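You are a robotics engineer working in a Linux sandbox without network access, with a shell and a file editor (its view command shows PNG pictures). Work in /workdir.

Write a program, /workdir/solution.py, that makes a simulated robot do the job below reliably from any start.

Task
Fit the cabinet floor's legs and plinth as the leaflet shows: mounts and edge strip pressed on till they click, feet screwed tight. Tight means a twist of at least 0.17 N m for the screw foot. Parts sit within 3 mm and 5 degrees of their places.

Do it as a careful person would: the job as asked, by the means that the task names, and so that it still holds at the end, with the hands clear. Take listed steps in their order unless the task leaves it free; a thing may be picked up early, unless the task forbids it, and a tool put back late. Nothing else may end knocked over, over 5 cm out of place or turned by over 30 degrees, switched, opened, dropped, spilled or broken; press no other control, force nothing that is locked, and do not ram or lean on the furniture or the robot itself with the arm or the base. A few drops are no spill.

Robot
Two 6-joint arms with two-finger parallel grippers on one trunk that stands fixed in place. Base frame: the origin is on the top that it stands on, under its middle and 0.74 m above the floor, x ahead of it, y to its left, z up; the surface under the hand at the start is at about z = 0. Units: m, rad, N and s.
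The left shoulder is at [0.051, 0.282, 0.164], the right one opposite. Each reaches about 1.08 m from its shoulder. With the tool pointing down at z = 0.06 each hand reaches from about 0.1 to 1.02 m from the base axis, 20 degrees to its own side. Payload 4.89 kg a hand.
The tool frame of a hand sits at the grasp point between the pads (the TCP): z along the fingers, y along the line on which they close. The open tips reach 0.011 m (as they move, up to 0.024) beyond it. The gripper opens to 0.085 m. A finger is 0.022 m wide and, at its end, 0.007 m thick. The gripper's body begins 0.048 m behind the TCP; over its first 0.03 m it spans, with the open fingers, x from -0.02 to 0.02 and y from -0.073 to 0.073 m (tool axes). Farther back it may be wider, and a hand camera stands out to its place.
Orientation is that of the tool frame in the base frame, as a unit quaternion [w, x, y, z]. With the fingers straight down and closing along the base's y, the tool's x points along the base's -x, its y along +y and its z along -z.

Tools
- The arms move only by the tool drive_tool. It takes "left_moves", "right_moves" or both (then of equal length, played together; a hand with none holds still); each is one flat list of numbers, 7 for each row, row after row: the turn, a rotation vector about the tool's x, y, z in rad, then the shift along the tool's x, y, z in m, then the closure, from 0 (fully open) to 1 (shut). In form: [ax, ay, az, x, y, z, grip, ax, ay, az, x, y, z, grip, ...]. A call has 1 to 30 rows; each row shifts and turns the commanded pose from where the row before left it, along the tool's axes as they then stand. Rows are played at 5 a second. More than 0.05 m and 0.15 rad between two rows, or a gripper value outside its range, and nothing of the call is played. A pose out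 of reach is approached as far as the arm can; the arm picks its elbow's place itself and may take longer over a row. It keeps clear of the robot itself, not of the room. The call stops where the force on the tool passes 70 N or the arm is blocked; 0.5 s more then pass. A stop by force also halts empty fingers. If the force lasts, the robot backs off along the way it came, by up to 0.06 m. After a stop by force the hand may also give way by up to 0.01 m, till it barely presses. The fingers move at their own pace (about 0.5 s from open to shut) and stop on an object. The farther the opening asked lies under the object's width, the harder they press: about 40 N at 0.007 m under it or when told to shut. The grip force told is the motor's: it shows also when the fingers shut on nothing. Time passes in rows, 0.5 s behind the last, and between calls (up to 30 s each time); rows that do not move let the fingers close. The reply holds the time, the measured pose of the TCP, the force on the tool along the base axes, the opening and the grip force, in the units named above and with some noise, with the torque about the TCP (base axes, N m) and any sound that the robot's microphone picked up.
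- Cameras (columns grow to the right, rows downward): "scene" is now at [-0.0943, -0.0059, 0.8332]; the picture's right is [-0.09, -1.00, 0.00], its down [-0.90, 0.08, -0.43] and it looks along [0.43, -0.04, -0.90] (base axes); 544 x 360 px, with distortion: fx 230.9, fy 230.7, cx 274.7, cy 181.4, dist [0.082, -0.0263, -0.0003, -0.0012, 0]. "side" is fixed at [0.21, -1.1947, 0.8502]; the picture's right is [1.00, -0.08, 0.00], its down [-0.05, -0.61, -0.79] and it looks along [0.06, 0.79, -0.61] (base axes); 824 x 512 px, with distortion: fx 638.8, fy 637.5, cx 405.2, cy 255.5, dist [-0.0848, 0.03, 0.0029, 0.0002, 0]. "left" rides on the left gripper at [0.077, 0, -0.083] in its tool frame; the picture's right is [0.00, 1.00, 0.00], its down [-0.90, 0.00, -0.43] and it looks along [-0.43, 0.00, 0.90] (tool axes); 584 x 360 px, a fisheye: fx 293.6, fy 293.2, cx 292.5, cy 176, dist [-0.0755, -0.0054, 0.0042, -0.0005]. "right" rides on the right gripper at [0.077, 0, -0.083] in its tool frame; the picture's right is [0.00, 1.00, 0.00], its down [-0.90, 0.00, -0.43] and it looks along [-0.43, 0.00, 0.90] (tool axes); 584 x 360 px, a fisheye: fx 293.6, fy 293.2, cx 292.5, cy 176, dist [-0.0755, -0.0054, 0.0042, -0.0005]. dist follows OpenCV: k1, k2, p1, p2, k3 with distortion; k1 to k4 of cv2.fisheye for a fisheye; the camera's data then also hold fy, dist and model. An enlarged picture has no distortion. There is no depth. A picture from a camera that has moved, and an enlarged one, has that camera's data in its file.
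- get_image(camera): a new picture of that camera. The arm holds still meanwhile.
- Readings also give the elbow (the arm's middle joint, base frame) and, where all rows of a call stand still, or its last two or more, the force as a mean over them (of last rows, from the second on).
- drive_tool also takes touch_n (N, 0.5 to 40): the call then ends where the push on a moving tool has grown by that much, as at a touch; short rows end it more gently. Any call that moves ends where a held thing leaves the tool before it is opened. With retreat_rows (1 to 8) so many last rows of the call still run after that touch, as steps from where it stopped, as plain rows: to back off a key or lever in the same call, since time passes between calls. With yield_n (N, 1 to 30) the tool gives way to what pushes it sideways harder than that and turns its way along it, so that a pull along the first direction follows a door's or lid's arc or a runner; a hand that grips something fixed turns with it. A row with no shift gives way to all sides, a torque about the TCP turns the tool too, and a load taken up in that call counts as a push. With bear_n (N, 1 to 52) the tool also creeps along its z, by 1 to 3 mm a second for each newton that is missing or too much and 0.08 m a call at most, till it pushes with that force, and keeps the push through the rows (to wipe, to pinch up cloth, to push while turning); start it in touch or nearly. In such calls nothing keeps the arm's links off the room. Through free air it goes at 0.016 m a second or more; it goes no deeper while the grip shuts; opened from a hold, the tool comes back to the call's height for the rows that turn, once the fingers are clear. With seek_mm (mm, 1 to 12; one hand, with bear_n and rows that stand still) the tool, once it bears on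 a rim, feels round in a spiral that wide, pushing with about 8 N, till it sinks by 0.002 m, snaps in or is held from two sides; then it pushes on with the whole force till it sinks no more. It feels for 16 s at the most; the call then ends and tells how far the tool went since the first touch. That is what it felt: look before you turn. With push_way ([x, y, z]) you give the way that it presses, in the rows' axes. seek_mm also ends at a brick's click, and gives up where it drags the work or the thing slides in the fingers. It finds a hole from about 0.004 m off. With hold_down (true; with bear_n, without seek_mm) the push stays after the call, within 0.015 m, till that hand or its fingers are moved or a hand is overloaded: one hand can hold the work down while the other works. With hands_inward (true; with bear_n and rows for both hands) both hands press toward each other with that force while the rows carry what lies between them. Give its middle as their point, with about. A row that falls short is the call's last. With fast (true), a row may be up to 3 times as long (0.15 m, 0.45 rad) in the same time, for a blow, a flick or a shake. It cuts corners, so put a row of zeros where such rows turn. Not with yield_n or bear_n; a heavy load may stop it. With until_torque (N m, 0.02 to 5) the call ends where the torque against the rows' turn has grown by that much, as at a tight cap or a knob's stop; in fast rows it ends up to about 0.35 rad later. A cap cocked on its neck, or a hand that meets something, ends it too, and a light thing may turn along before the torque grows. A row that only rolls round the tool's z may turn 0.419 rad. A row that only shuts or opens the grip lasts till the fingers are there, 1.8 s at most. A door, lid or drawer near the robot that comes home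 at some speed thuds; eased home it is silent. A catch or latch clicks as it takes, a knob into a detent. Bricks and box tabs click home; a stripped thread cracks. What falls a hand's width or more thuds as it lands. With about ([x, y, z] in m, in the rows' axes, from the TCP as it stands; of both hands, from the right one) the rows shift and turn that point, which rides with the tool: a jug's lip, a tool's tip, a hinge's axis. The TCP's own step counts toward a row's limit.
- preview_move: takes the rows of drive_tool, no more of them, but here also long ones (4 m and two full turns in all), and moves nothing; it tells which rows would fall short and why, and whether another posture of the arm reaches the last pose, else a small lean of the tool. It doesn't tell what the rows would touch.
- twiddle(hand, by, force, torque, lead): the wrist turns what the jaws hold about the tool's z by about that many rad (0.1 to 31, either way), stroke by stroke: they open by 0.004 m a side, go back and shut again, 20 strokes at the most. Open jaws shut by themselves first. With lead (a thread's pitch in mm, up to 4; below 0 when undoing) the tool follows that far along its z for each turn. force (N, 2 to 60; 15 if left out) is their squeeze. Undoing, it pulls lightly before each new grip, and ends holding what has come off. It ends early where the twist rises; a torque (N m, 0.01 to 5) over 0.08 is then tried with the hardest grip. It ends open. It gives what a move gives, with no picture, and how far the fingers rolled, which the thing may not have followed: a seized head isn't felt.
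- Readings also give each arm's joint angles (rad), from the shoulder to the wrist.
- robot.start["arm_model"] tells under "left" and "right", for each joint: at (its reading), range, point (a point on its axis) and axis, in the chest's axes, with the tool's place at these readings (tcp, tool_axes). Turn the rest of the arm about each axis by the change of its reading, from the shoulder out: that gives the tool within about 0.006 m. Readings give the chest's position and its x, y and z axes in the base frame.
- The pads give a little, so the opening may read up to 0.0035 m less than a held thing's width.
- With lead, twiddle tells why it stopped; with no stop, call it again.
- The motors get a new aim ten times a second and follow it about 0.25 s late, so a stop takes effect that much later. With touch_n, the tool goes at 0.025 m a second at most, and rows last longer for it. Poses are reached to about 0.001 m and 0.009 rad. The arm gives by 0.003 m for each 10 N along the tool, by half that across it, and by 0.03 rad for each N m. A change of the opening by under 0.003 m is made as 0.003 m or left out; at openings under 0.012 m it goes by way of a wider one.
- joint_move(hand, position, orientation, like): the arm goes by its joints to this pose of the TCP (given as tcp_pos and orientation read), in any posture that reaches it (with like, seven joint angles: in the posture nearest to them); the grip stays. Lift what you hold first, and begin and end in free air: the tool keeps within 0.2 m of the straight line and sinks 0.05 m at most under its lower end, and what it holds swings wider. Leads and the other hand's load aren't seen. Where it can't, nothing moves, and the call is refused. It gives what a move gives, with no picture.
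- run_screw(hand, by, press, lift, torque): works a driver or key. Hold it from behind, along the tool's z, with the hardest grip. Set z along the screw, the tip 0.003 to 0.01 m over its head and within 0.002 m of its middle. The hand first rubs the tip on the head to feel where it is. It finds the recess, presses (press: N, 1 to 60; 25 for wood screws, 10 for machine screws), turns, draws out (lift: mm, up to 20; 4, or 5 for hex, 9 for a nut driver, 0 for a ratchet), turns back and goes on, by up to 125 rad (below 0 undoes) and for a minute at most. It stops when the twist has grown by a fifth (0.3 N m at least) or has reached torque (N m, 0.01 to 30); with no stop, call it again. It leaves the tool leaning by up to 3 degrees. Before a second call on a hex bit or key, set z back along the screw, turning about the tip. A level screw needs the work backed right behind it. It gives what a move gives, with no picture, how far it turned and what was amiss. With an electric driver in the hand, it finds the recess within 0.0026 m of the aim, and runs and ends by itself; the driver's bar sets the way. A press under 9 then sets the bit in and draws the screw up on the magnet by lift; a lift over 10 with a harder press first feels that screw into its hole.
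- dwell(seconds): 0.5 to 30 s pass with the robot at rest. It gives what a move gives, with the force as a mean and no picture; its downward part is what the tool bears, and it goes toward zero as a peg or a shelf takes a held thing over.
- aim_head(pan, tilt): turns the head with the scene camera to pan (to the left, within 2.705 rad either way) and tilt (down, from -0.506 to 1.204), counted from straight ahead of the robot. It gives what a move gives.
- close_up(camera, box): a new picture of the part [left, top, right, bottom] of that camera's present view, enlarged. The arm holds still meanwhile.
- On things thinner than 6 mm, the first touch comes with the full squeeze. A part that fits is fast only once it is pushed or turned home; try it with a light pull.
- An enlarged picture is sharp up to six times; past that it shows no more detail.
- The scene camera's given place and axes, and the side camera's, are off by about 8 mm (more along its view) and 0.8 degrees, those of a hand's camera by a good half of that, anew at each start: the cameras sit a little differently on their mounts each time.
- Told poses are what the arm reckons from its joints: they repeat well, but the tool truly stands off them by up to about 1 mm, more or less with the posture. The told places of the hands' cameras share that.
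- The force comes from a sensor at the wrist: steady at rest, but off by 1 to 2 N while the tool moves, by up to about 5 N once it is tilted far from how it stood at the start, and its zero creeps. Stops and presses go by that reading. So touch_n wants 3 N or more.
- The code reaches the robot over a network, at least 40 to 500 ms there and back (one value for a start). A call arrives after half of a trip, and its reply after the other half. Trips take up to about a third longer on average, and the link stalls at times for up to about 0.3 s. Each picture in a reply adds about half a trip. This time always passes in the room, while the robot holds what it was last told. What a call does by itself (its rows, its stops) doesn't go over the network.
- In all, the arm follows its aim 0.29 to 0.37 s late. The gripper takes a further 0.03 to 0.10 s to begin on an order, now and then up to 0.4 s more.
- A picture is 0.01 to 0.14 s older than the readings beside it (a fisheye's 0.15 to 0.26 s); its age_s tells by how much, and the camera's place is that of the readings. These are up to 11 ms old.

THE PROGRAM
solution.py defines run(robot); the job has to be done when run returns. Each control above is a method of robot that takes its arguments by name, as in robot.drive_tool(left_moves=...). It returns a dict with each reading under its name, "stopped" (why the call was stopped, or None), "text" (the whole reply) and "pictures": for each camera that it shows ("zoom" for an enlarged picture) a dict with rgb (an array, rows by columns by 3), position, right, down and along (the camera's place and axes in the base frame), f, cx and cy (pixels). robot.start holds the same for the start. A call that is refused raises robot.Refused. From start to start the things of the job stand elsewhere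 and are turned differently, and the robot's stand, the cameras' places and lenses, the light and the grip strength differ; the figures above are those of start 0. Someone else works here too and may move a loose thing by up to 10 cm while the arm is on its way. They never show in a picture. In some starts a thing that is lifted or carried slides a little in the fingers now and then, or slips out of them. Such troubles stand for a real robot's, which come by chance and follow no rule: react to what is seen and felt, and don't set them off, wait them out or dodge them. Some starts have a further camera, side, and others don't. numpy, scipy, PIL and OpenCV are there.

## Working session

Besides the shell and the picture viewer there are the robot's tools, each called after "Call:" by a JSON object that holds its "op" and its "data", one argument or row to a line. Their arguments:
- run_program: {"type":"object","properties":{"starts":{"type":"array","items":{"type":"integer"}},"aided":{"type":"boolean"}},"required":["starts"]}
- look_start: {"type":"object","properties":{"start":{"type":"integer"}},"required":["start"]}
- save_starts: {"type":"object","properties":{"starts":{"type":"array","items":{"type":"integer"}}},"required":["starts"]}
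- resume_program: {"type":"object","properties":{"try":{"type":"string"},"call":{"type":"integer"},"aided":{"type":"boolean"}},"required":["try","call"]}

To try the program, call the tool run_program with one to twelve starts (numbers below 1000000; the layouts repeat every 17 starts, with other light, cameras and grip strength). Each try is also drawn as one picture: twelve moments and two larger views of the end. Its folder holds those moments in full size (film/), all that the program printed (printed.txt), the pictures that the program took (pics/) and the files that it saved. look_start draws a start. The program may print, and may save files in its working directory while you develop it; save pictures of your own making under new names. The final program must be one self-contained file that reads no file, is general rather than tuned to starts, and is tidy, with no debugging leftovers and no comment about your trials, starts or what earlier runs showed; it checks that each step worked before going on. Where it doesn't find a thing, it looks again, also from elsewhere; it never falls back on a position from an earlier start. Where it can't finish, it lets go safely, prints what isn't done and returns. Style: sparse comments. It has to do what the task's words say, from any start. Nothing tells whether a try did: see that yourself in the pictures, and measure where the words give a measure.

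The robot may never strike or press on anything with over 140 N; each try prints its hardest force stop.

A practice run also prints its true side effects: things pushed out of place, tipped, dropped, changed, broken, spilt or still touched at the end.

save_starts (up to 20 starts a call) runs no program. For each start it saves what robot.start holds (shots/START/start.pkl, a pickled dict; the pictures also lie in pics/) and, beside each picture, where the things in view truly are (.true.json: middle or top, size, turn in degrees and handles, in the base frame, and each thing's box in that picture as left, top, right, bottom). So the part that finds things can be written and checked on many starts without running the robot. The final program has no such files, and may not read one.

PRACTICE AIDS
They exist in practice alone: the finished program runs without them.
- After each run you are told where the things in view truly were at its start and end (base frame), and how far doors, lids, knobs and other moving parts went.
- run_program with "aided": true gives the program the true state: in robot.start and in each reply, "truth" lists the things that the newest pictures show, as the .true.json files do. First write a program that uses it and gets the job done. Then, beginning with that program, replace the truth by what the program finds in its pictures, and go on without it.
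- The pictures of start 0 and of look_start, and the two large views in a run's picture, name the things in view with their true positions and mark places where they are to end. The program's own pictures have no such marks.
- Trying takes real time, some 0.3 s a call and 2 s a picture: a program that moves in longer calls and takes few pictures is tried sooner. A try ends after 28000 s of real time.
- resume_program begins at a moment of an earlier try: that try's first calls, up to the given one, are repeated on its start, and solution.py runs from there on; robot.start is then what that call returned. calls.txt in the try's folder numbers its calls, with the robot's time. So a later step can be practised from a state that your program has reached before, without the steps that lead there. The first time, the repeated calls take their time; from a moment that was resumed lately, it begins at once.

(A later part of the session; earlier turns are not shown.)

```bash
cd /workdir; cat exp/force.py
```

```text
# development only: lays parts down in odd ways, to practise picking them up from there
import random
def work(s):
    s.survey(); rnd = random.Random(int(1e4 * FIRST['left_tcp_pos'][0]))
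    for kind, seq in (CLIP, (4, rnd.choice((2, 3)))), (MOUNT, (0, rnd.choice((3, 4)))), (FOOT, (1, 1)):
        things = [t for t in s.loose(kind) if not hasattr(t, 'used')]
        t = things[rnd.randrange(len(things))]; t.used = True; slot = [k for k in s.slots if k.kind is kind][0]; keep = kind.stable, s.grasps[kind]
        log('XCASE', kind.name, seq)
        try:
            for n, r in enumerate(seq):
                kind.stable = [kind.rests[r]] if kind is not FOOT else [FOOT.rests[1]] + FOOT.stable[3:]
                if kind is FOOT and n: s.grasps[FOOT] = keep[1][2:]
                for _ in range(2):
                    m = s.detour(t, [], 0.1); log('XFORCE', r, m and (m.hand.side, m.width, ln(t.T @ m.grasp), ln(m.target @ m.grasp), mm(m.target[:3, 3])))
                    if not m or s.carry(m, slot): break
            kind.stable, s.grasps[kind] = keep; hide = [x for x in s.loose(kind) if x is not t]; _l = s.loose
            s.loose = lambda *k: [x for x in _l(*k) if x not in hide or len(k) > 1]
            for _ in range(5):
                m = s.next_move(slot)
                if not m: break
                if m.final:
                    if s.take(m): m.hand.exit = m.hand.T; s.check_hold(m.hand, [h.picture() for h in s.watch(m.hand)]); log('XGOOD'); s.recover(); break
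                else: s.carry(m, slot)
        except Setback as e: log('XBAD', e); s.persist(lambda: s.locate(kind))
        kind.stable, s.grasps[kind] = keep; s.__dict__.pop('loose', None)
Job.work = work
```

```bash
cd /workdir && cat src/l_job.py
```

```text
# ---------------------------------------------------------------- the job

TIGHT, HEAD = 0.23, 0.0516
PLINTH, STRIP_SEAT = np.array([0, -0.0902, 0.0083]), 0.066
SLIDING = np.array([0.003, 0.003, 0.05, 0.005, 0.005, 0.0008])
TIPPING = np.array([0.03, 0.003, 0.005, 0.003, 0.002, 0.0007])


class Slot:
    """A part's place in the panel's frame; entry is how far above it the part first meets its mate."""

    def __init__(self, kind, place, entry, spins):
        self.kind, self.entry, self.part, self.done = kind, entry, None, False
        self.turned, self.pops = 0.0, None
        self.places = [shift(*place) @ spin(2 * math.pi * k / spins) for k in range(spins)]
        self.place = self.places[0]


class Job(Carrier):
    def __init__(self, robot):
        super().__init__(robot)
        self.board, self.strip = Slot(BOARD, PLINTH, 0.0265, 2), Slot(STRIP, PLINTH + STRIP_SEAT * Z, 0.0125, 2)
        self.feet = [Slot(FOOT, (x, y, 0.034), 0.016, 24) for x, y in SEATS]
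        self.steps = [[Slot(MOUNT, (x, y, 0), 0.011, 2) for x, y in SEATS],
                      [Slot(CLIP, (x, y, 0.0045), 0.0455, 1) for x, y in SEATS[:2]],
                      self.feet, [self.board], [self.strip]]
        self.slots = [slot for step in self.steps for slot in step]
        self.upright = False

    @property
    def up(self):
        return self.panel.T[:3, 2]

    def assembly(self):
        return [self.panel] + [slot.part for slot in self.slots if slot.part]

    def loose(self, *kinds):
        return [t for t in self.things if t.kind in kinds and t not in self.assembly()]

    def arrange(self):
        for slot in self.slots:
            if slot.part:
                slot.part.T = self.panel.T @ slot.place

    def follow_panel(self, views):
        body, before = [t for t in self.assembly() if t.kind in (PANEL, MOUNT, FOOT)], self.panel.T
        for reach in 0.005, 0.015:
            score = support(fit(body, views, self.blockers(body), SLIDING, reach))
            if score < 0.6:
                self.panel.T = before
            self.arrange()
            if score >= 0.6:
                return True
        return False

    def find_panel(self):
        """Looks for the panel from farther off; tells whether it was found."""
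        self.views = []
        for _ in range(2):
            self.look(self.panel.T[:3, 3] + 0.04 * Z, 0.38, unlike=self.views, but=self.assembly())
        if self.follow_panel(self.views):
            return True
        for seen in find(PANEL, self.views, self.top, [t for t in self.things if t not in self.assembly()], 1)[:1]:
            self.panel.T = min(seen.T, seen.T @ spin(math.pi), key=lambda T: apart(T, self.panel.T)[1])
            self.arrange()
        return self.follow_panel(self.views)

    def track(self, views):
        """Follows the panel, which slides a little whenever it is worked on; tells whether the views were enough."""
        if self.follow_panel(views):
            return True
        if not self.find_panel():
            raise Setback("the panel was not found")
        return False

    def low_side(self, afresh):
        """The side to which the panel tips, in its own frame, or None if it lies level."""
        if afresh:
            self.views, body = [], self.assembly()
            for _ in range(3):
                self.look(self.panel.centre(), 0.3, unlike=self.views, but=body)
            for reach in 0.01, 0.004:
                fit(body, self.views, self.blockers(body), LOOSE, reach)
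            self.track(self.views)
        side = min((X, -X, Y, -Y), key=lambda way: self.panel.T[2, :3] @ way)
        return side if self.panel.T[2, :3] @ side < -0.012 else None

    def free_slide(self, side):
        """The longest shift of the panel away from one of its sides that leaves room for the other things."""
        rim = np.vstack([t.kind.balls(t.T) for t in self.assembly()])[:, :3]
        solids = self.blockers(self.assembly()) + self.fixtures + POST + [s for h in self.hands for s in h.base()]
        small = [s for t in self.loose(MOUNT, CLIP, FOOT) for s in t.solids()]
        ways = [far * spin(yaw_of(self.panel.T) + turn)[:3, :3] @ -side
                for far in (0.08, 0.06, 0.045) for turn in (0, 0.15, -0.15, 0.3, -0.3)]
        return next((way for way in ways if gaps(small, rim + way).min() > 0.03
                     and min(gaps(solids, rim + t * way).min() for t in (0.5, 1)) > 0.002), None)

    def level_panel(self):
        """A panel that tips over the mat's edge is pushed onto the mat, for the plinth needs it level."""
        for afresh in False, True:
            side = self.low_side(afresh)
            way = None if side is None else self.free_slide(side)
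            if way is None:
                return
        edge, gap = side * (0.169, 0.119, 0) - 0.01 * Z, 0.008 * unit(way)
        tips = Grasps(PANEL, 0.06, [(edge, 90 * abs(side[0]), lean, 0, 0) for lean in (0, 12, -12, 24, -24)])
        hand, T = self.reach(self.panel, tips, [self.panel.T, moved(self.panel.T, way / 2)])
        if hand.feel(T, 5):
            raise Setback("the fingers met something beside the panel")
        hand.feel(moved(T, gap + way), 30)
        slid = hand.T[:3, 3] - T[:3, 3] - gap
        self.panel.T, hand.exit = moved(self.panel.T, slid), moved(hand.exit, slid)
        self.arrange()
        hand.move(moved(T, slid), 0.004)
        hand.leave()
        self.low_side(True)

    def track_plinth(self, hands):
        """Measures how the board stands in its clips, which can tip on the mounts; the strip's place follows it."""
        slots, trials, views = [slot for slot in (self.board, self.strip) if slot.part], [], []
        for _ in range(2):
            views += filter(None, [self.look(slots[-1].part.centre(), 0.28, hands, views, self.assembly())])
        self.track(views)
        blockers, foot = self.blockers([slot.part for slot in slots]), self.panel.T @ shift(*PLINTH)
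        for lean in -0.03, 0.02, 0.07, 0.12, 0.17:
            T = foot @ pose(rot(X * lean))
            body = [Thing(BOARD, T), Thing(STRIP, T @ shift(z=STRIP_SEAT))][:len(slots)]
            trials.append((support(fit(body, views, blockers, TIPPING, 0.004, self.panel.T[:3, :3])), body[0].T))
        score, T = max(trials, key=lambda trial: trial[0])
        if score < 0.5:
            raise Setback("the plinth is not in its clips")
        self.board.place = inv(self.panel.T) @ T
        self.strip.places = [self.board.place @ shift(z=STRIP_SEAT) @ spin(turn) for turn in (0, math.pi)]
        self.strip.place = self.strip.places[0]
        self.arrange()
        return score

    # ------------------------------------------------------------ joining

    def line_up(self, hand, slot, target):
        """Brings the held part to just above its place, correcting by eye."""
        slot.place = min(slot.places, key=lambda place: apart(self.panel.T @ place, target)[1])
        goal = lambda height: self.panel.T @ shift(z=height) @ slot.place @ inv(hand.hold)
        self.go(hand, goal(slot.entry + 0.06), [goal(0)])
        if not self.track([hand.picture()]):
            self.go(hand, goal(slot.entry + 0.06), [goal(0)])
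        hand.exit = hand.T
        hand.feel(goal(slot.entry + 0.025), 6, 0.005)
        watchers = self.watch(hand)
        for _ in range(4):
            views = [h.picture() for h in watchers]
            self.follow_panel(views)
            self.check_hold(hand, views)
            T = goal(slot.entry + 0.007)
            if np.isnan(hand.solve(goal(0))[0, 0]) or not self.fits(hand, T, []):
                raise Setback(f"the {slot.kind.name} has shifted too far in the fingers")
            dist, angle = apart(hand.T, T)
            hand.move(T, 0.01)
            if dist < 0.0015 and angle < 0.03:
                break
        hand.zero()

    def height(self, hand, slot):
        """How far the held part is above its place."""
        return (inv(self.panel.T @ slot.place) @ hand.T @ hand.hold)[2, 3]

    def lower(self, hand, slot, height, force=5):
        hand.feel(moved(hand.T, self.up * (height - self.height(hand, slot))), force, 0.003)
        return self.height(hand, slot)

    def sink(self, hand, slot, height, **options):
        """Presses lightly until the held part is down at a height or sinks no more."""
        before = self.height(hand, slot)
        for _ in range(6):
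            hand.press(10, -self.up, **options)
            now = self.height(hand, slot)
            if now < height or now > before - 0.002:
                return now
            before = now
        return before

    def click_in(self, hand, slot):
        self.lower(hand, slot, slot.entry - 0.004)
        snaps = self.state["snaps"]
        if self.sink(hand, slot, 0.005) > slot.entry - 0.004:
            hand.press(20, -self.up, seek_mm=4)
        for force in 32, 42, 52:
            if self.state["snaps"] == snaps and -0.004 < self.height(hand, slot) < slot.entry - 0.003:
                hand.press(force, -self.up, 8)
        hand.relax()
        return self.state["snaps"] > snaps

    def cap(self, hand, slot):
        """Once the strip has been pressed hard it is never lifted again, for the board might come with it."""
        self.lower(hand, slot, slot.entry - 0.004)
        if self.sink(hand, slot, 0.0038, yield_n=2) > 0.0038:
            hand.press(12, -self.up, seek_mm=4)
            if self.sink(hand, slot, 0.0038, yield_n=2) > 0.0038:
                return False
        self.bear_on_strip(hand, [32])
        hand.hold = inv(hand.T) @ moved(hand.T @ hand.hold, -self.up * self.height(hand, slot))
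        return True

    def slide_on(self, hand, slot):
        if self.lower(hand, slot, -0.001) > 0.002 and self.sink(hand, slot, 0.002) > slot.entry - 0.004:
            hand.press(12, -self.up, seek_mm=3)
        if 0.002 < self.height(hand, slot) < slot.entry - 0.004:
            self.sink(hand, slot, 0.002)
        hand.relax()
        return self.height(hand, slot) < 0.003

    def drop_in(self, hand, slot):
        """A foot is let go just above its thread, which would jerk the mount loose if the foot were held."""
        return self.lower(hand, slot, 0.0138, 4) < 0.0148

    def seat(self, hand, slot, target):
        engage = {MOUNT: self.click_in, CLIP: self.slide_on, FOOT: self.drop_in, BOARD: self.slide_on, STRIP: self.cap}
        for _ in range(3):
            self.line_up(hand, slot, target)
            if engage[slot.kind](hand, slot):
                break
            hand.relax()
            hand.leave()
            if slot.kind is STRIP:
                self.track_plinth([hand.other])
        else:
            raise Setback(f"a {slot.kind.name} did not go in")
        slot.part, slot.done, hand.load = hand.load, slot.kind is not FOOT, None
        if slot.kind is FOOT:
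            slot.place, slot.turned = shift(z=0.012) @ slot.place, 0.0
        if slot.kind is STRIP and self.unsnapped() <= 0:
            self.straighten(hand)
        else:
            hand.relax()
        self.withdraw(hand)

    def withdraw(self, hand):
        self.arrange()
        self.let_go(hand)
        self.track([hand.picture()])

    # ------------------------------------------------------------ the plinth

    def bear_on_strip(self, hand, forces):
        """Pushes the strip toward the bases of the mounts; a push straight down would lever them out."""
        snaps, aim = self.state["snaps"], (0, SEATS[0][1] - 0.017, 0)
        way = unit(apply(self.panel.T, aim) - apply(self.panel.T @ self.strip.place, (0, 0, 0.015)))
        for force in forces:
            if self.state["snaps"] == snaps:
                hand.press(force, way, 8, yield_n=2)
        if self.state["snaps"] > snaps:
            self.strip.pops = self.state["pops"]
        hand.press(2, -self.up, 8, yield_n=2)

    def press_strip(self):
        """Presses the strip home with the fingertips."""
        self.track_plinth(self.hands)
        tips = Grasps(STRIP, 0, [((x, 0, 0.019), a, 0, 0, 12 * abs(x)) for x in (0, 0.03, -0.03) for a in (0, 90)])
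        hand, T = self.reach(self.strip.part, tips, [self.strip.part.T])
        if hand.feel(moved(T, -0.01 * Z), 4, 0.003):
            self.bear_on_strip(hand, [12, 32, 42])
        hand.leave()

    def straighten(self, hand):
        """Draws the gripped plinth outward until the clips' rings bear on the mounts, and eases its weight onto
        them there; let go in any other way, it tips the clips."""
        hand.exit = hand.T @ shift(z=-STAND_OFF)
        end = spin(math.pi * ((self.panel.T[:3, 0] @ (hand.T @ hand.hold)[:3, 0]) < 0))
        grasp = shift(z=STRIP_SEAT) @ end @ inv(hand.hold)
        goal = lambda out, lean: self.panel.T @ shift(*PLINTH + (0, -out, 0.0025)) @ pose(rot(X * -lean)) @ grasp
        hand.move(goal(0, 0), 0.001, 3)
        hand.zero()
        hand.move(goal(0.003, 0.05), 0.001)
        hand.move(goal(0.003, 0.025), 0.001, 3)
        down = hand.T[:3, :3].T @ -self.up
        for _ in range(15):
            if hand.push() @ down < -2.6:
                break
            hand.rows([(0, 0, 0, *0.0004 * down)] + [np.zeros(6)] * 3)

    def true_up(self):
        """Checks that the plinth stands upright, and grips it again if it does not."""
        self.track_plinth(self.hands)
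        off, lean = apart(self.board.place @ shift(z=0.039), shift(*PLINTH + 0.039 * Z))
        self.upright, strip = off < 0.003 and lean < 0.04, self.strip.part
        if not self.upright:
            move = self.moves(strip, [strip.T], LIFT, True)[0]
            if not move:
                raise NoWay("there is no room to grip the plinth")
            hand, T = move.hand, strip.T @ move.grasp @ shift(z=0.004)
            hand.opening = move.opening
            self.go(hand, T @ shift(z=-STAND_OFF), [T])
            self.close_on(hand, strip, T, move.width)
            self.straighten(hand)
            self.withdraw(hand)

    # ------------------------------------------------------------ the feet

    def free_arc(self, hand, foot, T, depth):
        """Postures along the longest tightening stroke about a tool pose that is free down to a depth."""
        rolls = np.linspace(hand.high[5], hand.low[5], 60)[::hand.sign]
        levels = [np.fmax(*hand.solve([moved(T, Z * -down) @ spin(a) for a in (0, 1)])) for down in (0, depth)]
        postures = np.repeat(np.array(levels)[:, None], 60, 1)
        postures[..., 5] = rolls
        free = (hand.clearance(postures, self.solids(hand, [foot]), hand_balls(0.064)).reshape(2, -1) > 0.004).all(0)
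        edges = np.flatnonzero(np.diff(np.r_[0, free, 0])).reshape(-1, 2)
        first, last = max(edges, key=lambda e: e[1] - e[0], default=(0, 0))
        return postures[0, first:last]

    def hover(self, foot, depth, turning):
        """Brings a hand straight above a foot in its mount; returns it, its free stroke and its grip on the head."""
        grasp = self.grasps[FOOT][0].T[0]
        arcs = [(self.free_arc(hand, foot, foot.T @ grasp, depth), hand) for hand in self.hands]
        arc, hand = max(arcs, key=lambda a: len(a[0]) - 2 * np.abs(a[0][:1] - a[1].q)[:, :3].sum())
        if len(arc) < (8 if turning else 1):
            raise NoWay("there is no room to grip a foot")
        postures = arc[1:-1:6] if turning else arc[len(arc) // 2:][:1]
        grasp = inv(foot.T) @ hand.tool(postures[0])
        hand.opening = 0.066
        self.go(hand, foot.T @ grasp @ shift(z=-0.055), [hand.tool(q) for q in postures])
        if not self.track([hand.picture()]):
            raise Setback("the panel was not where it had been")
        return hand, arc, foot.T @ grasp

    def screw(self, slot):
        """A foot that has not been turned yet counts as loose until it is felt in its mount."""
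        foot, fresh = slot.part, slot.turned == 0
        hand, arc, T = self.hover(foot, 0.015, True)
        slot.part = None if fresh else foot
        self.close_on(hand, foot, T, HEAD)
        slot.part = foot
        while not self.stroke(hand, slot, hand.sign * (hand.q[5] - arc[-1, 5])):
            if slot.turned > 24:
                slot.part = None if fresh and T[2, 3] - hand.T[2, 3] < 0.003 else foot
                raise Setback("a foot turns without getting tight")
            spring = hand.push() * GIVE * Z
            hand.grip(0.064)
            hand.rows([(0, 0, 0, *spring)])
            hand.roll(hand.sign * (hand.q[5] - arc[0, 5]), rest=1)
            hand.grip(HEAD - SQUEEZE)
        slot.place, slot.done = shift(z=0.034 - slot.place[2, 3]) @ slot.place, True
        self.withdraw(hand)

    def stroke(self, hand, slot, angle):
        """Turns the gripped foot by up to an angle, slowly near the end of its thread; tells whether it is tight.
        The push is kept until the fingers open, so that the mount cannot rise."""
        angle = min(angle, max(24.1 - slot.turned, 0.5))
        fast = float(np.clip(17.0 - slot.turned, 0, max(angle, 0)))
        for part, step, force in (fast, 0.25, 8), (angle - fast, 0.08, 10):
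            if part > 0.05:
                before = hand.q[5]
                stopped = hand.roll(part, step, bear_n=force, until_torque=0.16)
                slot.turned += hand.sign * (before - hand.q[5])
                if stopped and self.tighten(hand):
                    return True
        return False

    def tighten(self, hand):
        twists = []
        for _ in range(7):
            hand.roll(0.04, 0.02, 2, bear_n=10)
            twists.append(hand.twist())
            if len(twists) > 2 and np.mean(twists[-3:]) > TIGHT:
                return True
        return False

    def unsnapped(self):
        fitted = sum(slot.done for slot in self.slots if slot.kind in (MOUNT, STRIP))
        return fitted - self.state["snaps"] + self.state["pops"]

    def relatch(self, slot):
        """A mount that has popped takes again once the fingers, reaching past its foot, lift it and push it home."""
        hand, _, T = self.hover(slot.part, 0.04, False)
        hand.exit = hand.T
        hand.move(T @ shift(z=-0.01))
        hand.feel(T @ shift(z=0.04), 4)
        hand.zero()
        hand.grip(HEAD - SQUEEZE)
        hand.move(moved(hand.T, 0.0035 * self.up), 0.001, 3)
        for force in 8, 18, 25, 32:
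            if self.unsnapped() > 0 or force < 10:
                hand.press(force, -self.up, 6, yield_n=1)
        hand.press(2, -self.up, 6, yield_n=1)
        slot.pops = self.state["pops"]
        hand.grip(0.07, 2)
        hand.move(T)
        self.withdraw(hand)

    def secure(self, near):
        """Goes over the push fits, the nearest first, until as many have snapped home as there should be."""
        for slot in sorted(self.feet + [self.strip], key=lambda slot: apart(slot.place, near.place)[0]):
            if slot.done and self.unsnapped() > 0 and slot.pops != self.state["pops"]:
                self.press_strip() if slot is self.strip else self.relatch(slot)

    # ------------------------------------------------------------ the order of work

    def carry(self, move, slot):
        if not self.take(move):
            return False
        if move.sequel:
            self.hand_over(move)
            move = move.sequel
        if move.final:
            self.seat(move.hand, slot, move.target)
        else:
            self.set_down(move.hand, move.target)
        return True

    def next_move(self, slot):
        """The move that brings a part nearer to a slot, or else one that gets another part out of the way."""
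        things, rise = self.loose(slot.kind), slot.entry + 0.06
        targets = [self.panel.T @ place for place in slot.places]
        others = self.loose(MOUNT, CLIP, FOOT, STRIP)
        space = np.vstack([slot.kind.balls(moved(targets[0], Z * up))[:, :3] for up in (0, 0.02, 0.04)])
        for thing in others:
            if gaps(thing.solids(), space).min() < 0.005 or self.panel.solids()[0].distance(thing.centre() * (1, 1, 0.3)) < 0:
                return self.plan([thing], targets, rise) if thing in things else self.detour(thing, [], rise)
        move = self.plan(things, targets, rise)
        places = np.array([t.centre() for t in things] + [targets[0][:3, 3]])
        for thing in sorted(others, key=lambda t: gaps(t.solids(), places, most=0.3).min())[:0 if move else 6]:
            self.things.remove(thing)
            helps = thing not in things and self.plan(things, targets, rise)
            self.things.append(thing)
            move = helps and self.detour(thing, [], rise)
            if move:
                break
        return move

    def free_strip(self):
        """Moves the strip early if the board, once it is fitted, would make it hard to pick up."""
        board = Thing(BOARD, self.panel.T @ self.board.place @ pose(rot(X * 0.12), (0, -0.004, 0)))
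        targets, rise = [board.T @ shift(z=STRIP_SEAT) @ spin(turn) for turn in (0, math.pi)], self.strip.entry + 0.06
        for _ in range(3):
            strip = self.locate(STRIP)[0]
            self.things.append(board)
            costs = [move.cost for move in self.moves(strip, targets, rise, True) if move]
            self.things.remove(board)
            move = min(costs, default=9) > 2.6 and self.detour(strip, targets, rise, [board])
            if not move or self.carry(move, self.strip):
                break

    def locate(self, kind):
        """The loose things of a kind, once whatever has gone missing or may have been disturbed has been looked at."""
        if not self.loose(kind) and not self.lost:
            self.lost.append((kind, self.panel.centre()))
        for _ in range(12):
            doubted = [t for t in self.loose(MOUNT, CLIP, FOOT, *LONG) if t.doubted]
            if self.lost:
                self.search(*self.lost.pop())
            elif doubted:
                self.review(doubted[0], [])
        if not self.loose(kind):
            raise Setback(f"a {kind.name} was not found")
        return self.loose(kind)

    def advance(self, slot):
        """Makes one move toward filling a slot."""
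        if not slot.part:
            things = self.locate(slot.kind)
            move = self.next_move(slot)
            if not move:
                for thing in things:
                    thing.doubted = True
                raise NoWay(f"no way was found to move a {slot.kind.name}")
            self.carry(move, slot)
        if slot.part and not slot.done:
            self.screw(slot)

    def persist(self, action, finished=None, tries=3):
        """Repeats an action, recovering from setbacks, until it has led to its end or else has run through once."""
        for _ in range(tries):
            if finished and finished():
                break
            try:
                self.recover()
                action()
                if not finished:
                    break
            except Setback as setback:
                print(f"Setback: {setback}")

    def fill(self, slot):
        self.persist(lambda: self.advance(slot), lambda: slot.done, 10)
        return slot.done

    def check(self, slot):
        """Makes good what the last step may have disturbed."""
        for _ in range(3 if self.strip.done else 1):
            self.persist(lambda: self.secure(slot), lambda: self.unsnapped() <= 0)
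            if self.strip.done:
                self.upright = False
                self.persist(self.true_up, lambda: self.upright, 7)
            elif self.board.done:
                self.persist(lambda: self.track_plinth(self.hands))
            if self.unsnapped() <= 0:
                break

    def work(self):
        self.survey()
        for step in self.steps:
            if not self.board.done:
                self.persist(self.level_panel)
            if self.board in step:
                self.persist(self.free_strip)
            away = lambda slot: min(np.linalg.norm((self.panel.T @ slot.place)[:3, 3] - h.shoulder) for h in self.hands)
            for slot in sorted(step, key=away, reverse=True):
                if not self.fill(slot):
                    return
                self.check(slot)

    def finish(self):
        for hand in self.hands:
            self.persist(lambda: self.park(hand))

    def faults(self):
        faults = [f"a {slot.kind.name} is not fitted" for slot in self.slots if not slot.done]
        faults += ["a mount or the strip has not clicked home"] * (self.unsnapped() > 0)
        return faults + ["the plinth does not stand true"] * (self.strip.done and not self.upright)


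def run(robot):
    job = Job(robot)
    for part in job.work, job.finish:
        try:
            part()
        except (Setback, robot.Refused) as setback:
            print(f"Stopped: {setback}")
    print("Not done: " + "; ".join(job.faults()) if job.faults() else "All parts are fitted.")
```

```bash
cd /workdir && cat src/k_carry.py src/h_robot.py
```

```text
# ---------------------------------------------------------------- picking up and setting down

SQUEEZE = 0.008
SMALL_HOLD = np.array([0.01, 0.025, 0.025, 0.0015, 0.0015, 0.0005])
LONG_HOLD = np.array([0.01, 0.03, 0.04, 0.001, 0.002, 0.0005])
LENGTHWISE = np.array([1e-4, 1e-4, 1e-4, 0.005, 1e-4, 1e-4])
WIDER = np.array([1, 3, 3, 2, 2, 1])


class Carrier(Planner):
    def __init__(self, robot):
        super().__init__(robot)
        self.lost = []

    def lose(self, thing, where):
        self.things.remove(thing)
        self.lost.append((thing.kind, where * (1, 1, 0)))
        self.views = []

    def inspect(self, thing, view):
        """Checks a resting thing against a new picture and corrects its pose."""
        known = [t for t in self.things if t is not thing]
        seen = alone = refine(thing, [view], self.top, known)
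        if thing.views:
            seen = refine(thing, [view] + thing.views[:4], self.top, known)
        if seen is alone or seen.score < SURE - 0.07 or seen.backing < max(0.5, alone.backing - 0.12):
            seen = alone
        if seen is not alone or seen.score > SURE:
            thing.T, thing.views = seen.T, seen.views
        elif not self.review(thing, [view]):
            raise Setback(f"a {thing.kind.name} is not where it was")

    def review(self, thing, views):
        """Works out afresh how a thing lies, from close above and from the side; tells whether it is still there."""
        kind, known = thing.kind, [t for t in self.things if t is not thing]
        back, across = -LOOK_TURNS @ CAMERA[:3, 2], heading(yaw_of(thing.T) + math.pi / 2)
        if kind in LONG:
            looks = [(0.16, back[:, 2] > 0.9), (0.28, back @ across > 0.45), (0.28, back @ across < -0.45)]
        else:
            looks = [(0.17 + kind.radius, back[:, 2] > 0)] * 2
        for distance, chosen in looks[len(views):]:
            views += filter(None, [self.look(thing.centre(), distance, None, views, [thing], LOOK_TURNS[chosen])])
        seen = max(identify(kind, views, self.top, known, thing.T, True), refine(thing, views, self.top, known),
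                   key=lambda t: t.score)
        seen, thing.doubted = prop_up(seen, views, self.top, known) if kind in LONG else seen, False
        if seen.score < SURE - 0.1:
            self.lose(thing, thing.centre())
        else:
            thing.T, thing.views = seen.T, seen.views
        return thing in self.things

    def fits(self, hand, T, but):
        return hand.clearance(hand.solve(T), self.solids(hand, but), hand_balls(hand.gap))[0] > -0.0005

    def take(self, move):
        """Picks a thing up; False if it lies otherwise than the move was planned for."""
        hand, thing = move.hand, move.thing
        planned = thing.T @ move.grasp
        stand_off = planned @ shift(z=-STAND_OFF), [planned, moved(planned, Z * LIFT)]
        hand.opening, hand.aim = move.opening, planned
        self.go(hand, *stand_off)
        self.inspect(thing, hand.picture())
        T = thing.T @ move.grasp
        dist, angle = apart(planned, T)
        if dist > 0.012 or angle > 0.2 or not self.fits(hand, T, [thing]):
            hand.aim = None
            return False
        self.go(hand, *stand_off)
        self.views, thing.views = [], []
        self.close_on(hand, thing, T, move.width)
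        hand.load, hand.origin, hand.aim, hand.exit = thing, thing.T, move.target @ move.grasp, moved(T, Z * LIFT)
        hand.leave()
        return True

    def close_on(self, hand, thing, T, width):
        """Moves in from a stand-off and grips."""
        hand.exit, opening = hand.T, hand.opening
        hand.move(T @ shift(z=-0.05))
        if hand.feel(T, 6) and apart(hand.T, T)[0] > 0.002:
            raise Setback(f"the fingers met something on the way to a {thing.kind.name}")
        hand.zero()
        hand.grip(width - SQUEEZE)
        if abs(hand.gap - width) > 0.0027:
            hand.grip(opening)
            raise Setback(f"a {thing.kind.name} was not gripped well")
        hand.hold = inv(hand.T) @ thing.T

    def reach(self, thing, family, poses):
        """Brings a hand above the handiest of some tool poses at a thing; returns the hand and that pose."""
        costs = [self.holds(hand, thing, family, poses, family.cost, LIFT, 0).max(0) for hand in self.hands]
        if not np.isfinite(costs).any():
            raise NoWay(f"there is no room to push on the {thing.kind.name}")
        n, k = np.unravel_index(np.argmin(costs), np.shape(costs))
        hand, T = self.hands[n], poses[0] @ family.T[k]
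        hand.opening = family.width
        self.go(hand, moved(T, LIFT * Z), [P @ family.T[k] for P in poses])
        hand.exit = hand.T
        hand.move(moved(T, 0.025 * Z))
        hand.zero()
        return hand, T

    def watch(self, hand):
        """The hands that see a held thing, once the other one has gone to see it from the side."""
        other, thing = hand.other, hand.load
        postures = hand.solve([hand.T, hand.exit, hand.T @ shift(z=-STAND_OFF), moved(hand.T, Z * -0.04)])
        solids = self.solids(other) + [s for q in postures if not np.isnan(q[0]) for s in hand.occupied(q)]
        screens = self.solids(other, [thing]) + hand.shape(False)
        pts = apply(thing.T, np.vstack(thing.kind.corners))
        pts, options = pts[::1 + len(pts) // 20], []
        for extra in 0, 0.08, 0.16:
            q, back = self.vantages(other, thing.centre(), 0.21 + 0.7 * thing.kind.radius + extra, solids, lowest=0.3)
            cameras = other.links(q)[0] @ CAMERA
            unseen = hidden(np.tile(pts, (len(q), 1)), np.repeat(cameras[:, :3, 3], len(pts), 0), screens)
            ahead = (pts - cameras[:, None, :3, 3]) @ cameras[:, :3, :3]
            unseen = (unseen.reshape(-1, len(pts)) | (ahead[..., 1] > 0.15 * ahead[..., 2])).mean(1)
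            effort = np.abs((q - other.q) * (1, 1, 0.8, 0.6, 0.6, 0.5)).sum(1)
            options += zip(6 * unseen - 3 * np.abs(back @ hand.T[:3, 1]) + 0.1 * effort + 8 * extra, q)
        return [hand] + [other] * any(self.drive(other, q) for _, q in sorted(options, key=lambda o: o[0])[:3])

    def check_hold(self, hand, views):
        """Measures how the thing sits between the fingers; a big turn or slide is believed only if it shows clearly."""
        thing, T = hand.load, hand.T
        if hand.dropped():
            raise Setback(f"a {thing.kind.name} slipped out")
        spread, turn = (LONG_HOLD, 0.05) if thing.kind.radius > 0.1 else (SMALL_HOLD, 0.2)
        axes, down = frame(T[:3, 1], thing.T[:3, 2] + 0.01 * T[:3, 2]), T[:3, :3].T @ -Z * (1, 0, 1)
        slips = [(angle, drop, 0.1 + 0.15 * bool(angle) + 14 * abs(drop))
                 for angle in (0, turn, -turn) for drop in (0, 0.006, -0.006, 0.012)]
        blockers, best = self.blockers([thing]), (0.25, thing.T)
        for angle, drop, doubt in [(0, 0, 0)] + slips:
            trial = Thing(thing.kind, T @ pose(rot(Y * angle), drop * down) @ hand.hold)
            score = support(fit([trial], views, blockers, spread * (WIDER if doubt else 1), 0.005, axes))
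            best = max(best, (score - doubt, trial.T), key=lambda b: b[0])
            if doubt and best[0] > 0.6:
                break
        thing.T = best[1]
        if thing.kind in LONG and len(views) > 1 and best[0] > 0.55:
            fit([thing], views, blockers, LENGTHWISE, 0.012, thing.T[:3, :3])
        if thing.kind is STRIP and abs(thing.T[2, 2]) > 0.9:
            thing.T = open_side(thing.T, views[:1])
        hand.hold = inv(T) @ thing.T
        return best[0]

    def hand_over(self, move):
        giver, taker, thing = move.hand, move.sequel.hand, move.thing
        self.go(giver, move.target @ move.grasp)
        giver.exit = giver.T
        for _ in range(2):
            self.check_hold(giver, [hand.picture() for hand in self.watch(giver)])
        taker.opening = move.sequel.opening
        self.go(taker, thing.T @ move.sequel.grasp @ shift(z=-STAND_OFF))
        self.check_hold(giver, [giver.picture(), taker.picture()])
        self.close_on(taker, thing, thing.T @ move.sequel.grasp, move.sequel.width)
        taker.load, taker.origin, taker.exit = thing, self.homes.get(thing.kind, giver.origin), None
        self.let_go(giver)

    def let_go(self, hand):
        hand.grip(hand.opening + SQUEEZE + 0.01, 2)
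        hand.load, hand.aim, hand.exit = None, None, hand.T @ shift(z=-STAND_OFF)
        hand.leave()

    def set_down(self, hand, target):
        thing, T = hand.load, target @ inv(hand.hold)
        self.go(hand, moved(T, Z * LIFT), [T])
        self.check_hold(hand, [hand.picture()])
        T = target @ inv(hand.hold)
        if not self.fits(hand, T, []):
            T = moved(hand.T, Z * -LIFT)
        hand.exit = hand.T
        hand.move(moved(T, Z * 0.03))
        hand.zero()
        hand.feel(moved(T, Z * -0.006), 4, 0.003)
        hand.relax()
        self.let_go(hand)
        thing.T = moved(target, (thing.centre() - apply(target, thing.kind.middle)) * (1, 1, 0))
        self.inspect(thing, self.note(hand.picture()))

    def recover(self):
        """Brings the hands back into free air, empty."""
        for hand in self.hands:
            if hand.aim is not None:
                hand.failures, hand.aim = hand.failures + [hand.aim], None
                for thing in self.things:
                    thing.doubted |= gaps(thing.solids(), hand.T[None, :3, 3] * (1, 1, 0), most=0.2)[0] < 0.13
            if hand.load and hand.dropped():
                self.lose(hand.load, hand.T[:3, 3])
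                hand.load = None
            if not hand.load and hand.gap > hand.opening + 0.0015:
                hand.grip(hand.gap + 0.008, 2)
            if hand.exit is not None:
                hand.relax()
                hand.leave()
        for hand in self.hands:
            if hand.load:
                self.set_down(hand, self.refuge(hand))

    def refuge(self, hand):
        """A pose on the bench in which the hand can leave what it holds; failing that, the one it came from."""
        kind = hand.load.kind
        poses = self.free_poses(hand.load, kind.rests[:5]) + [hand.origin]
        T = np.array(poses) @ inv(hand.hold)
        cost = awkwardness(T) + self.tightness(hand, T, LIFT, self.solids(hand), hand.gap + 0.008)
        cost[-1] = -1 if kind is BOARD else min(cost[-1], 99)
        return poses[cost.argmin()]


# ---------------------------------------------------------------- moving the hands

class Setback(Exception):
    """A step went wrong; the job can go on after a fresh look."""


class NoWay(Setback):
    pass


GIVE = np.array([0.00015, 0.00015, 0.0003])
POST = [capsule((0, 0, 0), (-0.1, 0, 0.85), 0.048), capsule((0, 0, 0), (0, 0, 0.06), 0.058)]
ROOM = POST + [box(3, 3, (-1, 0)), box((-1, -0.38), 3, (0, 2))]


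class Hand(Arm):
    def __init__(self, side, robot, state):
        super().__init__(side, state)
        self.side, self.robot, self.state = side, robot, state
        self.eye, self.opening = Eye(), FULL_GAP
        self.load = self.hold = self.origin = self.other = self.aim = self.exit = None
        self.tare, self.failures = np.zeros((2, 3)), []

    def reading(self, name):
        return np.array(self.state[f"{self.side}_{name}"], float)

    @property
    def T(self):
        return pose(Rotation.from_quat(np.roll(self.reading("orientation"), -1)).as_matrix(), self.reading("tcp_pos"))

    @property
    def q(self):
        return np.delete(self.reading("joint angles"), 2)

    @property
    def gap(self):
        return float(self.reading("finger_gap"))

    def balls(self):
        if self.load:
            return np.vstack([hand_balls(self.gap), self.load.kind.balls(self.hold)])
        return hand_balls(self.opening)

    def occupied(self, q):
        """The solids of the arm and of what it holds."""
        return self.body(q) + ([s.at(self.tool(q) @ self.hold) for s in self.load.kind.solids] if self.load else [])

    def base(self):
        return [capsule(self.shoulder * (1, 1, 0.1), self.shoulder + 0.012 * Z, 0.076)]

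    def listen(self, reply):
        """Counts the sounds of push fits: a part snaps or clicks as it takes and pops as it comes loose."""
        words = re.findall(r"[a-z]+", str(reply.get("heard") or ""))
        self.state["snaps"] += words.count("snap") + words.count("click")
        self.state["pops"] += words.count("pop")
        return reply

    def rows(self, steps, **options):
        """Plays turns and shifts in the tool's axes; returns why they were cut short, if they were."""
        grip = float(np.clip(1 - self.opening / FULL_GAP, 0, 1))
        for first in range(0, len(steps), 30):
            moves = [float(v) for step in steps[first:first + 30] for v in (*step, grip)]
            reply = self.listen(self.robot.drive_tool(**{self.side + "_moves": moves}, **options))
            self.state.update(reply)
            if self.load:
                self.load.T = self.T @ self.hold
            if reply["stopped"]:
                return reply["stopped"]
        return None

    def play(self, poses, rest=0, **options):
        steps = [inv(a) @ b for a, b in zip([self.T] + poses, poses)]
        return self.rows([(*rotvec(s[:3, :3]), *s[:3, 3]) for s in steps] + [np.zeros(6)] * rest, **options)

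    def follow(self, poses, rest=2):
        stopped = self.play(poses, rest)
        if stopped:
            raise Setback(f"the {self.side} arm was held up ({stopped})")

    def move(self, T, step=0.03, rest=2):
        self.follow(line(self.T, T, step, 0.12), rest)

    def feel(self, T, force=5, step=0.004):
        """Goes straight toward a pose and tells whether something was touched on the way."""
        return bool(self.play(line(self.T, T, step, 0.05), touch_n=force))

    def roll(self, angle, step=0.41, rest=0, **options):
        n = math.ceil(abs(angle) / step)
        return self.rows([(0, 0, angle / max(n, 1), 0, 0, 0)] * n + [np.zeros(6)] * rest, **options)

    def grip(self, opening, rows=1):
        self.opening = min(opening, FULL_GAP)
        self.rows([np.zeros(6)] * rows)

    def leave(self):
        """Backs out of a tight place."""
        way_out, self.exit = self.exit, None
        self.follow(line(self.T, way_out, 0.02, 0.12))

    def dropped(self):
        return self.gap < self.opening + 0.002

    def push(self):
        """The force on the tool, in its own axes."""
        return self.T[:3, :3].T @ (self.reading("force") - self.tare[0])

    def press(self, force, way, rows=5, **options):
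        return self.rows([np.zeros(6)] * rows, bear_n=force, push_way=(self.T[:3, :3].T @ way).tolist(), **options)

    def zero(self):
        self.tare = np.array([self.reading("force"), self.reading("torque")])

    def twist(self):
        """The torque against a roll of the tool."""
        return (self.tare[1] - self.reading("torque")) @ self.T[:3, 2]

    def relax(self):
        """Takes back the arm's spring, so that the hand stays where it is but no longer pushes."""
        for _ in range(3):
            if np.linalg.norm(self.push()) < 3:
                break
            self.rows([(0, 0, 0, *self.push() * GIVE / 2)] * 2 + [np.zeros(6)] * 2)

    def shape(self, own):
        """Capsules that cover the arm in a picture, its own camera's or the other's."""
        T, links = self.links(self.q)
        balls = [b for b in hand_balls(self.gap) if b[0] < 0.04 or not own] if own or self.load else ROUGH_HAND
        return ([capsule(a[0], b[0], 0.85 * r) for a, b, r in links[:6 if own else None]]
                + [capsule(self.shoulder * (1, 1, 0.05), self.shoulder, 0.07)]
                + [Solid(self.T @ shift(*b[:3]), (0, 0, 0), grow=b[3]) for b in balls])

    def picture(self):
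        picture = self.listen(self.robot.get_image(camera=self.side))["pictures"][self.side]
        return View(picture, self.T @ CAMERA, self.eye, POST + self.shape(True) + self.other.shape(False))


def look_turns():
    ways = [-Z] + [math.sin(lean) * heading(k * math.pi / 4) - math.cos(lean) * Z for lean in (0.42, 0.8) for k in range(8)]
    return np.array([frame(way, np.cross(way, X + 0.1 * Y)) @ rot(Z * k * math.pi / 4) for way in ways for k in range(8)])


LOOK_TURNS = look_turns()


class Rig:
    """Both arms among the things on the bench."""

    def __init__(self, robot):
        self.state = dict(robot.start, snaps=0, pops=0)
        self.hands = [Hand(side, robot, self.state) for side in ("left", "right")]
        self.hands[0].other, self.hands[1].other = self.hands[::-1]
        self.things, self.fixtures, self.views = [], [], []

    def solids(self, hand, but=()):
        things = [t for t in self.things if t not in but and t is not hand.load]
        return ROOM + self.fixtures + hand.other.base() + [s for t in things for s in t.solids()]

    def blockers(self, but=()):
        return [s for t in self.things if t not in but for s in t.solids()]

    def drive(self, hand, q):
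        if np.abs(q - hand.q).max() < 0.01:
            return True
        path = hand.route(hand.q, q, self.solids(hand) + hand.other.occupied(hand.other.q), hand.balls())
        if path:
            hand.follow(hand.trace(path))
        return bool(path)

    def park(self, hand, taken=()):
        """Folds an arm up, clear of the solids that are given."""
        parks = np.array([(turn, lift, bend, lift + bend, math.pi / 2, np.clip(hand.q[5], -1.6, 1.6))
                          for lift, bend in ((-0.7, 1.75), (-0.3, 1.5)) for turn in np.arange(-1.8, 1.7, 0.3)])
        solids = self.solids(hand)
        room = hand.clearance(parks, solids + list(taken) + hand.other.occupied(hand.other.q), hand.balls())
        parks = parks[(room > 0.025) & (parks[:, 0] >= hand.low[0])]
        effort = np.abs(parks[:, 0] - hand.q[0]) + 0.7 * np.abs(parks[:, 0] + 0.5) + parks[:, 1]
        sweeps = hand.q + (parks[:, None] - hand.q) * np.linspace(0.2, 1, 9)[:, None]
        sweeps[..., 1:] = parks[:, None, 1:]
        blocked = hand.clearance(sweeps.reshape(-1, 6), solids, hand.balls()).reshape(-1, 9).min(1) < 0
        return any(self.drive(hand, parks[k]) for k in np.argsort(effort + 10 * blocked)[:4])

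    def make_room(self, hand, postures, may_stay=True):
        """Gets the other arm clear of these postures."""
        other, taken = hand.other, [s for q in postures for s in hand.occupied(q)]
        if other.load:
            return hand.clearance(postures, other.occupied(other.q), hand.balls()).min() > 0.02
        return may_stay and other.clearance(other.q, taken, other.balls())[0] > 0.025 or self.park(other, taken)

    def travel(self, hand, q, later=()):
        needed = [q, *later]
        for second_try in False, True:
            if second_try and not self.park(hand):
                break
            between = [hand.q + (q - hand.q) * t for t in (0.3, 0.5, 0.7)]
            if self.make_room(hand, needed + between) or self.make_room(hand, needed):
                if self.drive(hand, q) or self.make_room(hand, needed, False) and self.drive(hand, q):
                    return
        raise NoWay(f"the {hand.side} arm found no free way")

    def vantages(self, hand, point, distance, solids, turns=LOOK_TURNS, lowest=0.55):
        """Free postures whose camera faces a point, with the camera's direction from the point."""
        T = np.tile(np.eye(4), (len(turns), 1, 1))
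        back = -turns @ CAMERA[:3, 2]
        T[:, :3, :3], T[:, :3, 3] = turns, point + distance * back - turns @ CAMERA[:3, 3]
        q = hand.solve(T)
        free = (hand.clearance(q, solids, hand.balls()) > 0.018) & (back[:, 2] > lowest)
        return q[free], back[free]

    def look(self, point, distance, hands=None, unlike=(), but=(), turns=LOOK_TURNS):
        """A picture of a point from the handiest free place, if possible not from where other views were taken."""
        options = []
        for hand in hands or self.hands:
            solids = self.solids(hand) + (hand.other.occupied(hand.other.q) if hand.other.load else [])
            for far in distance, distance + 0.08:
                for q, back in zip(*self.vantages(hand, point, far, solids, turns)):
                    near = min([angle_between(back, v.T[:3, 3] - point) for v in unlike], default=1)
                    effort = np.abs((q - hand.q) * (1, 1, 0.8, 0.6, 0.6, 0.5)).sum()
                    options.append((effort + 8 * (far - distance) + 8 * max(0.6 - near, 0) + 3 * (1 - back[2]), hand, q))
        tries = 0
        for _, hand, q in sorted(options, key=lambda o: o[0]):
            around = point + ring(0.02, 0.015, 4)
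            camera = (hand.tool(q) @ CAMERA)[:3, 3]
            screens = self.solids(hand, but) + hand.body(q, False)[:6] + hand.other.body(hand.other.q)[:99 if hand.other.load else 0]
            if hidden(around, camera, screens).sum() > 1:
                continue
            try:
                self.travel(hand, q)
                return self.note(hand.picture())
            except NoWay:
                tries += 1
                if tries > 2:
                    break
        return None

    def go(self, hand, T, later=()):
        postures = hand.solve([T, *later])
        if np.isnan(postures).any():
            raise NoWay(f"a pose is out of the {hand.side} arm's reach")
        self.travel(hand, postures[0], postures[1:])

    def note(self, view):
        self.views.append(view)
        return view
```

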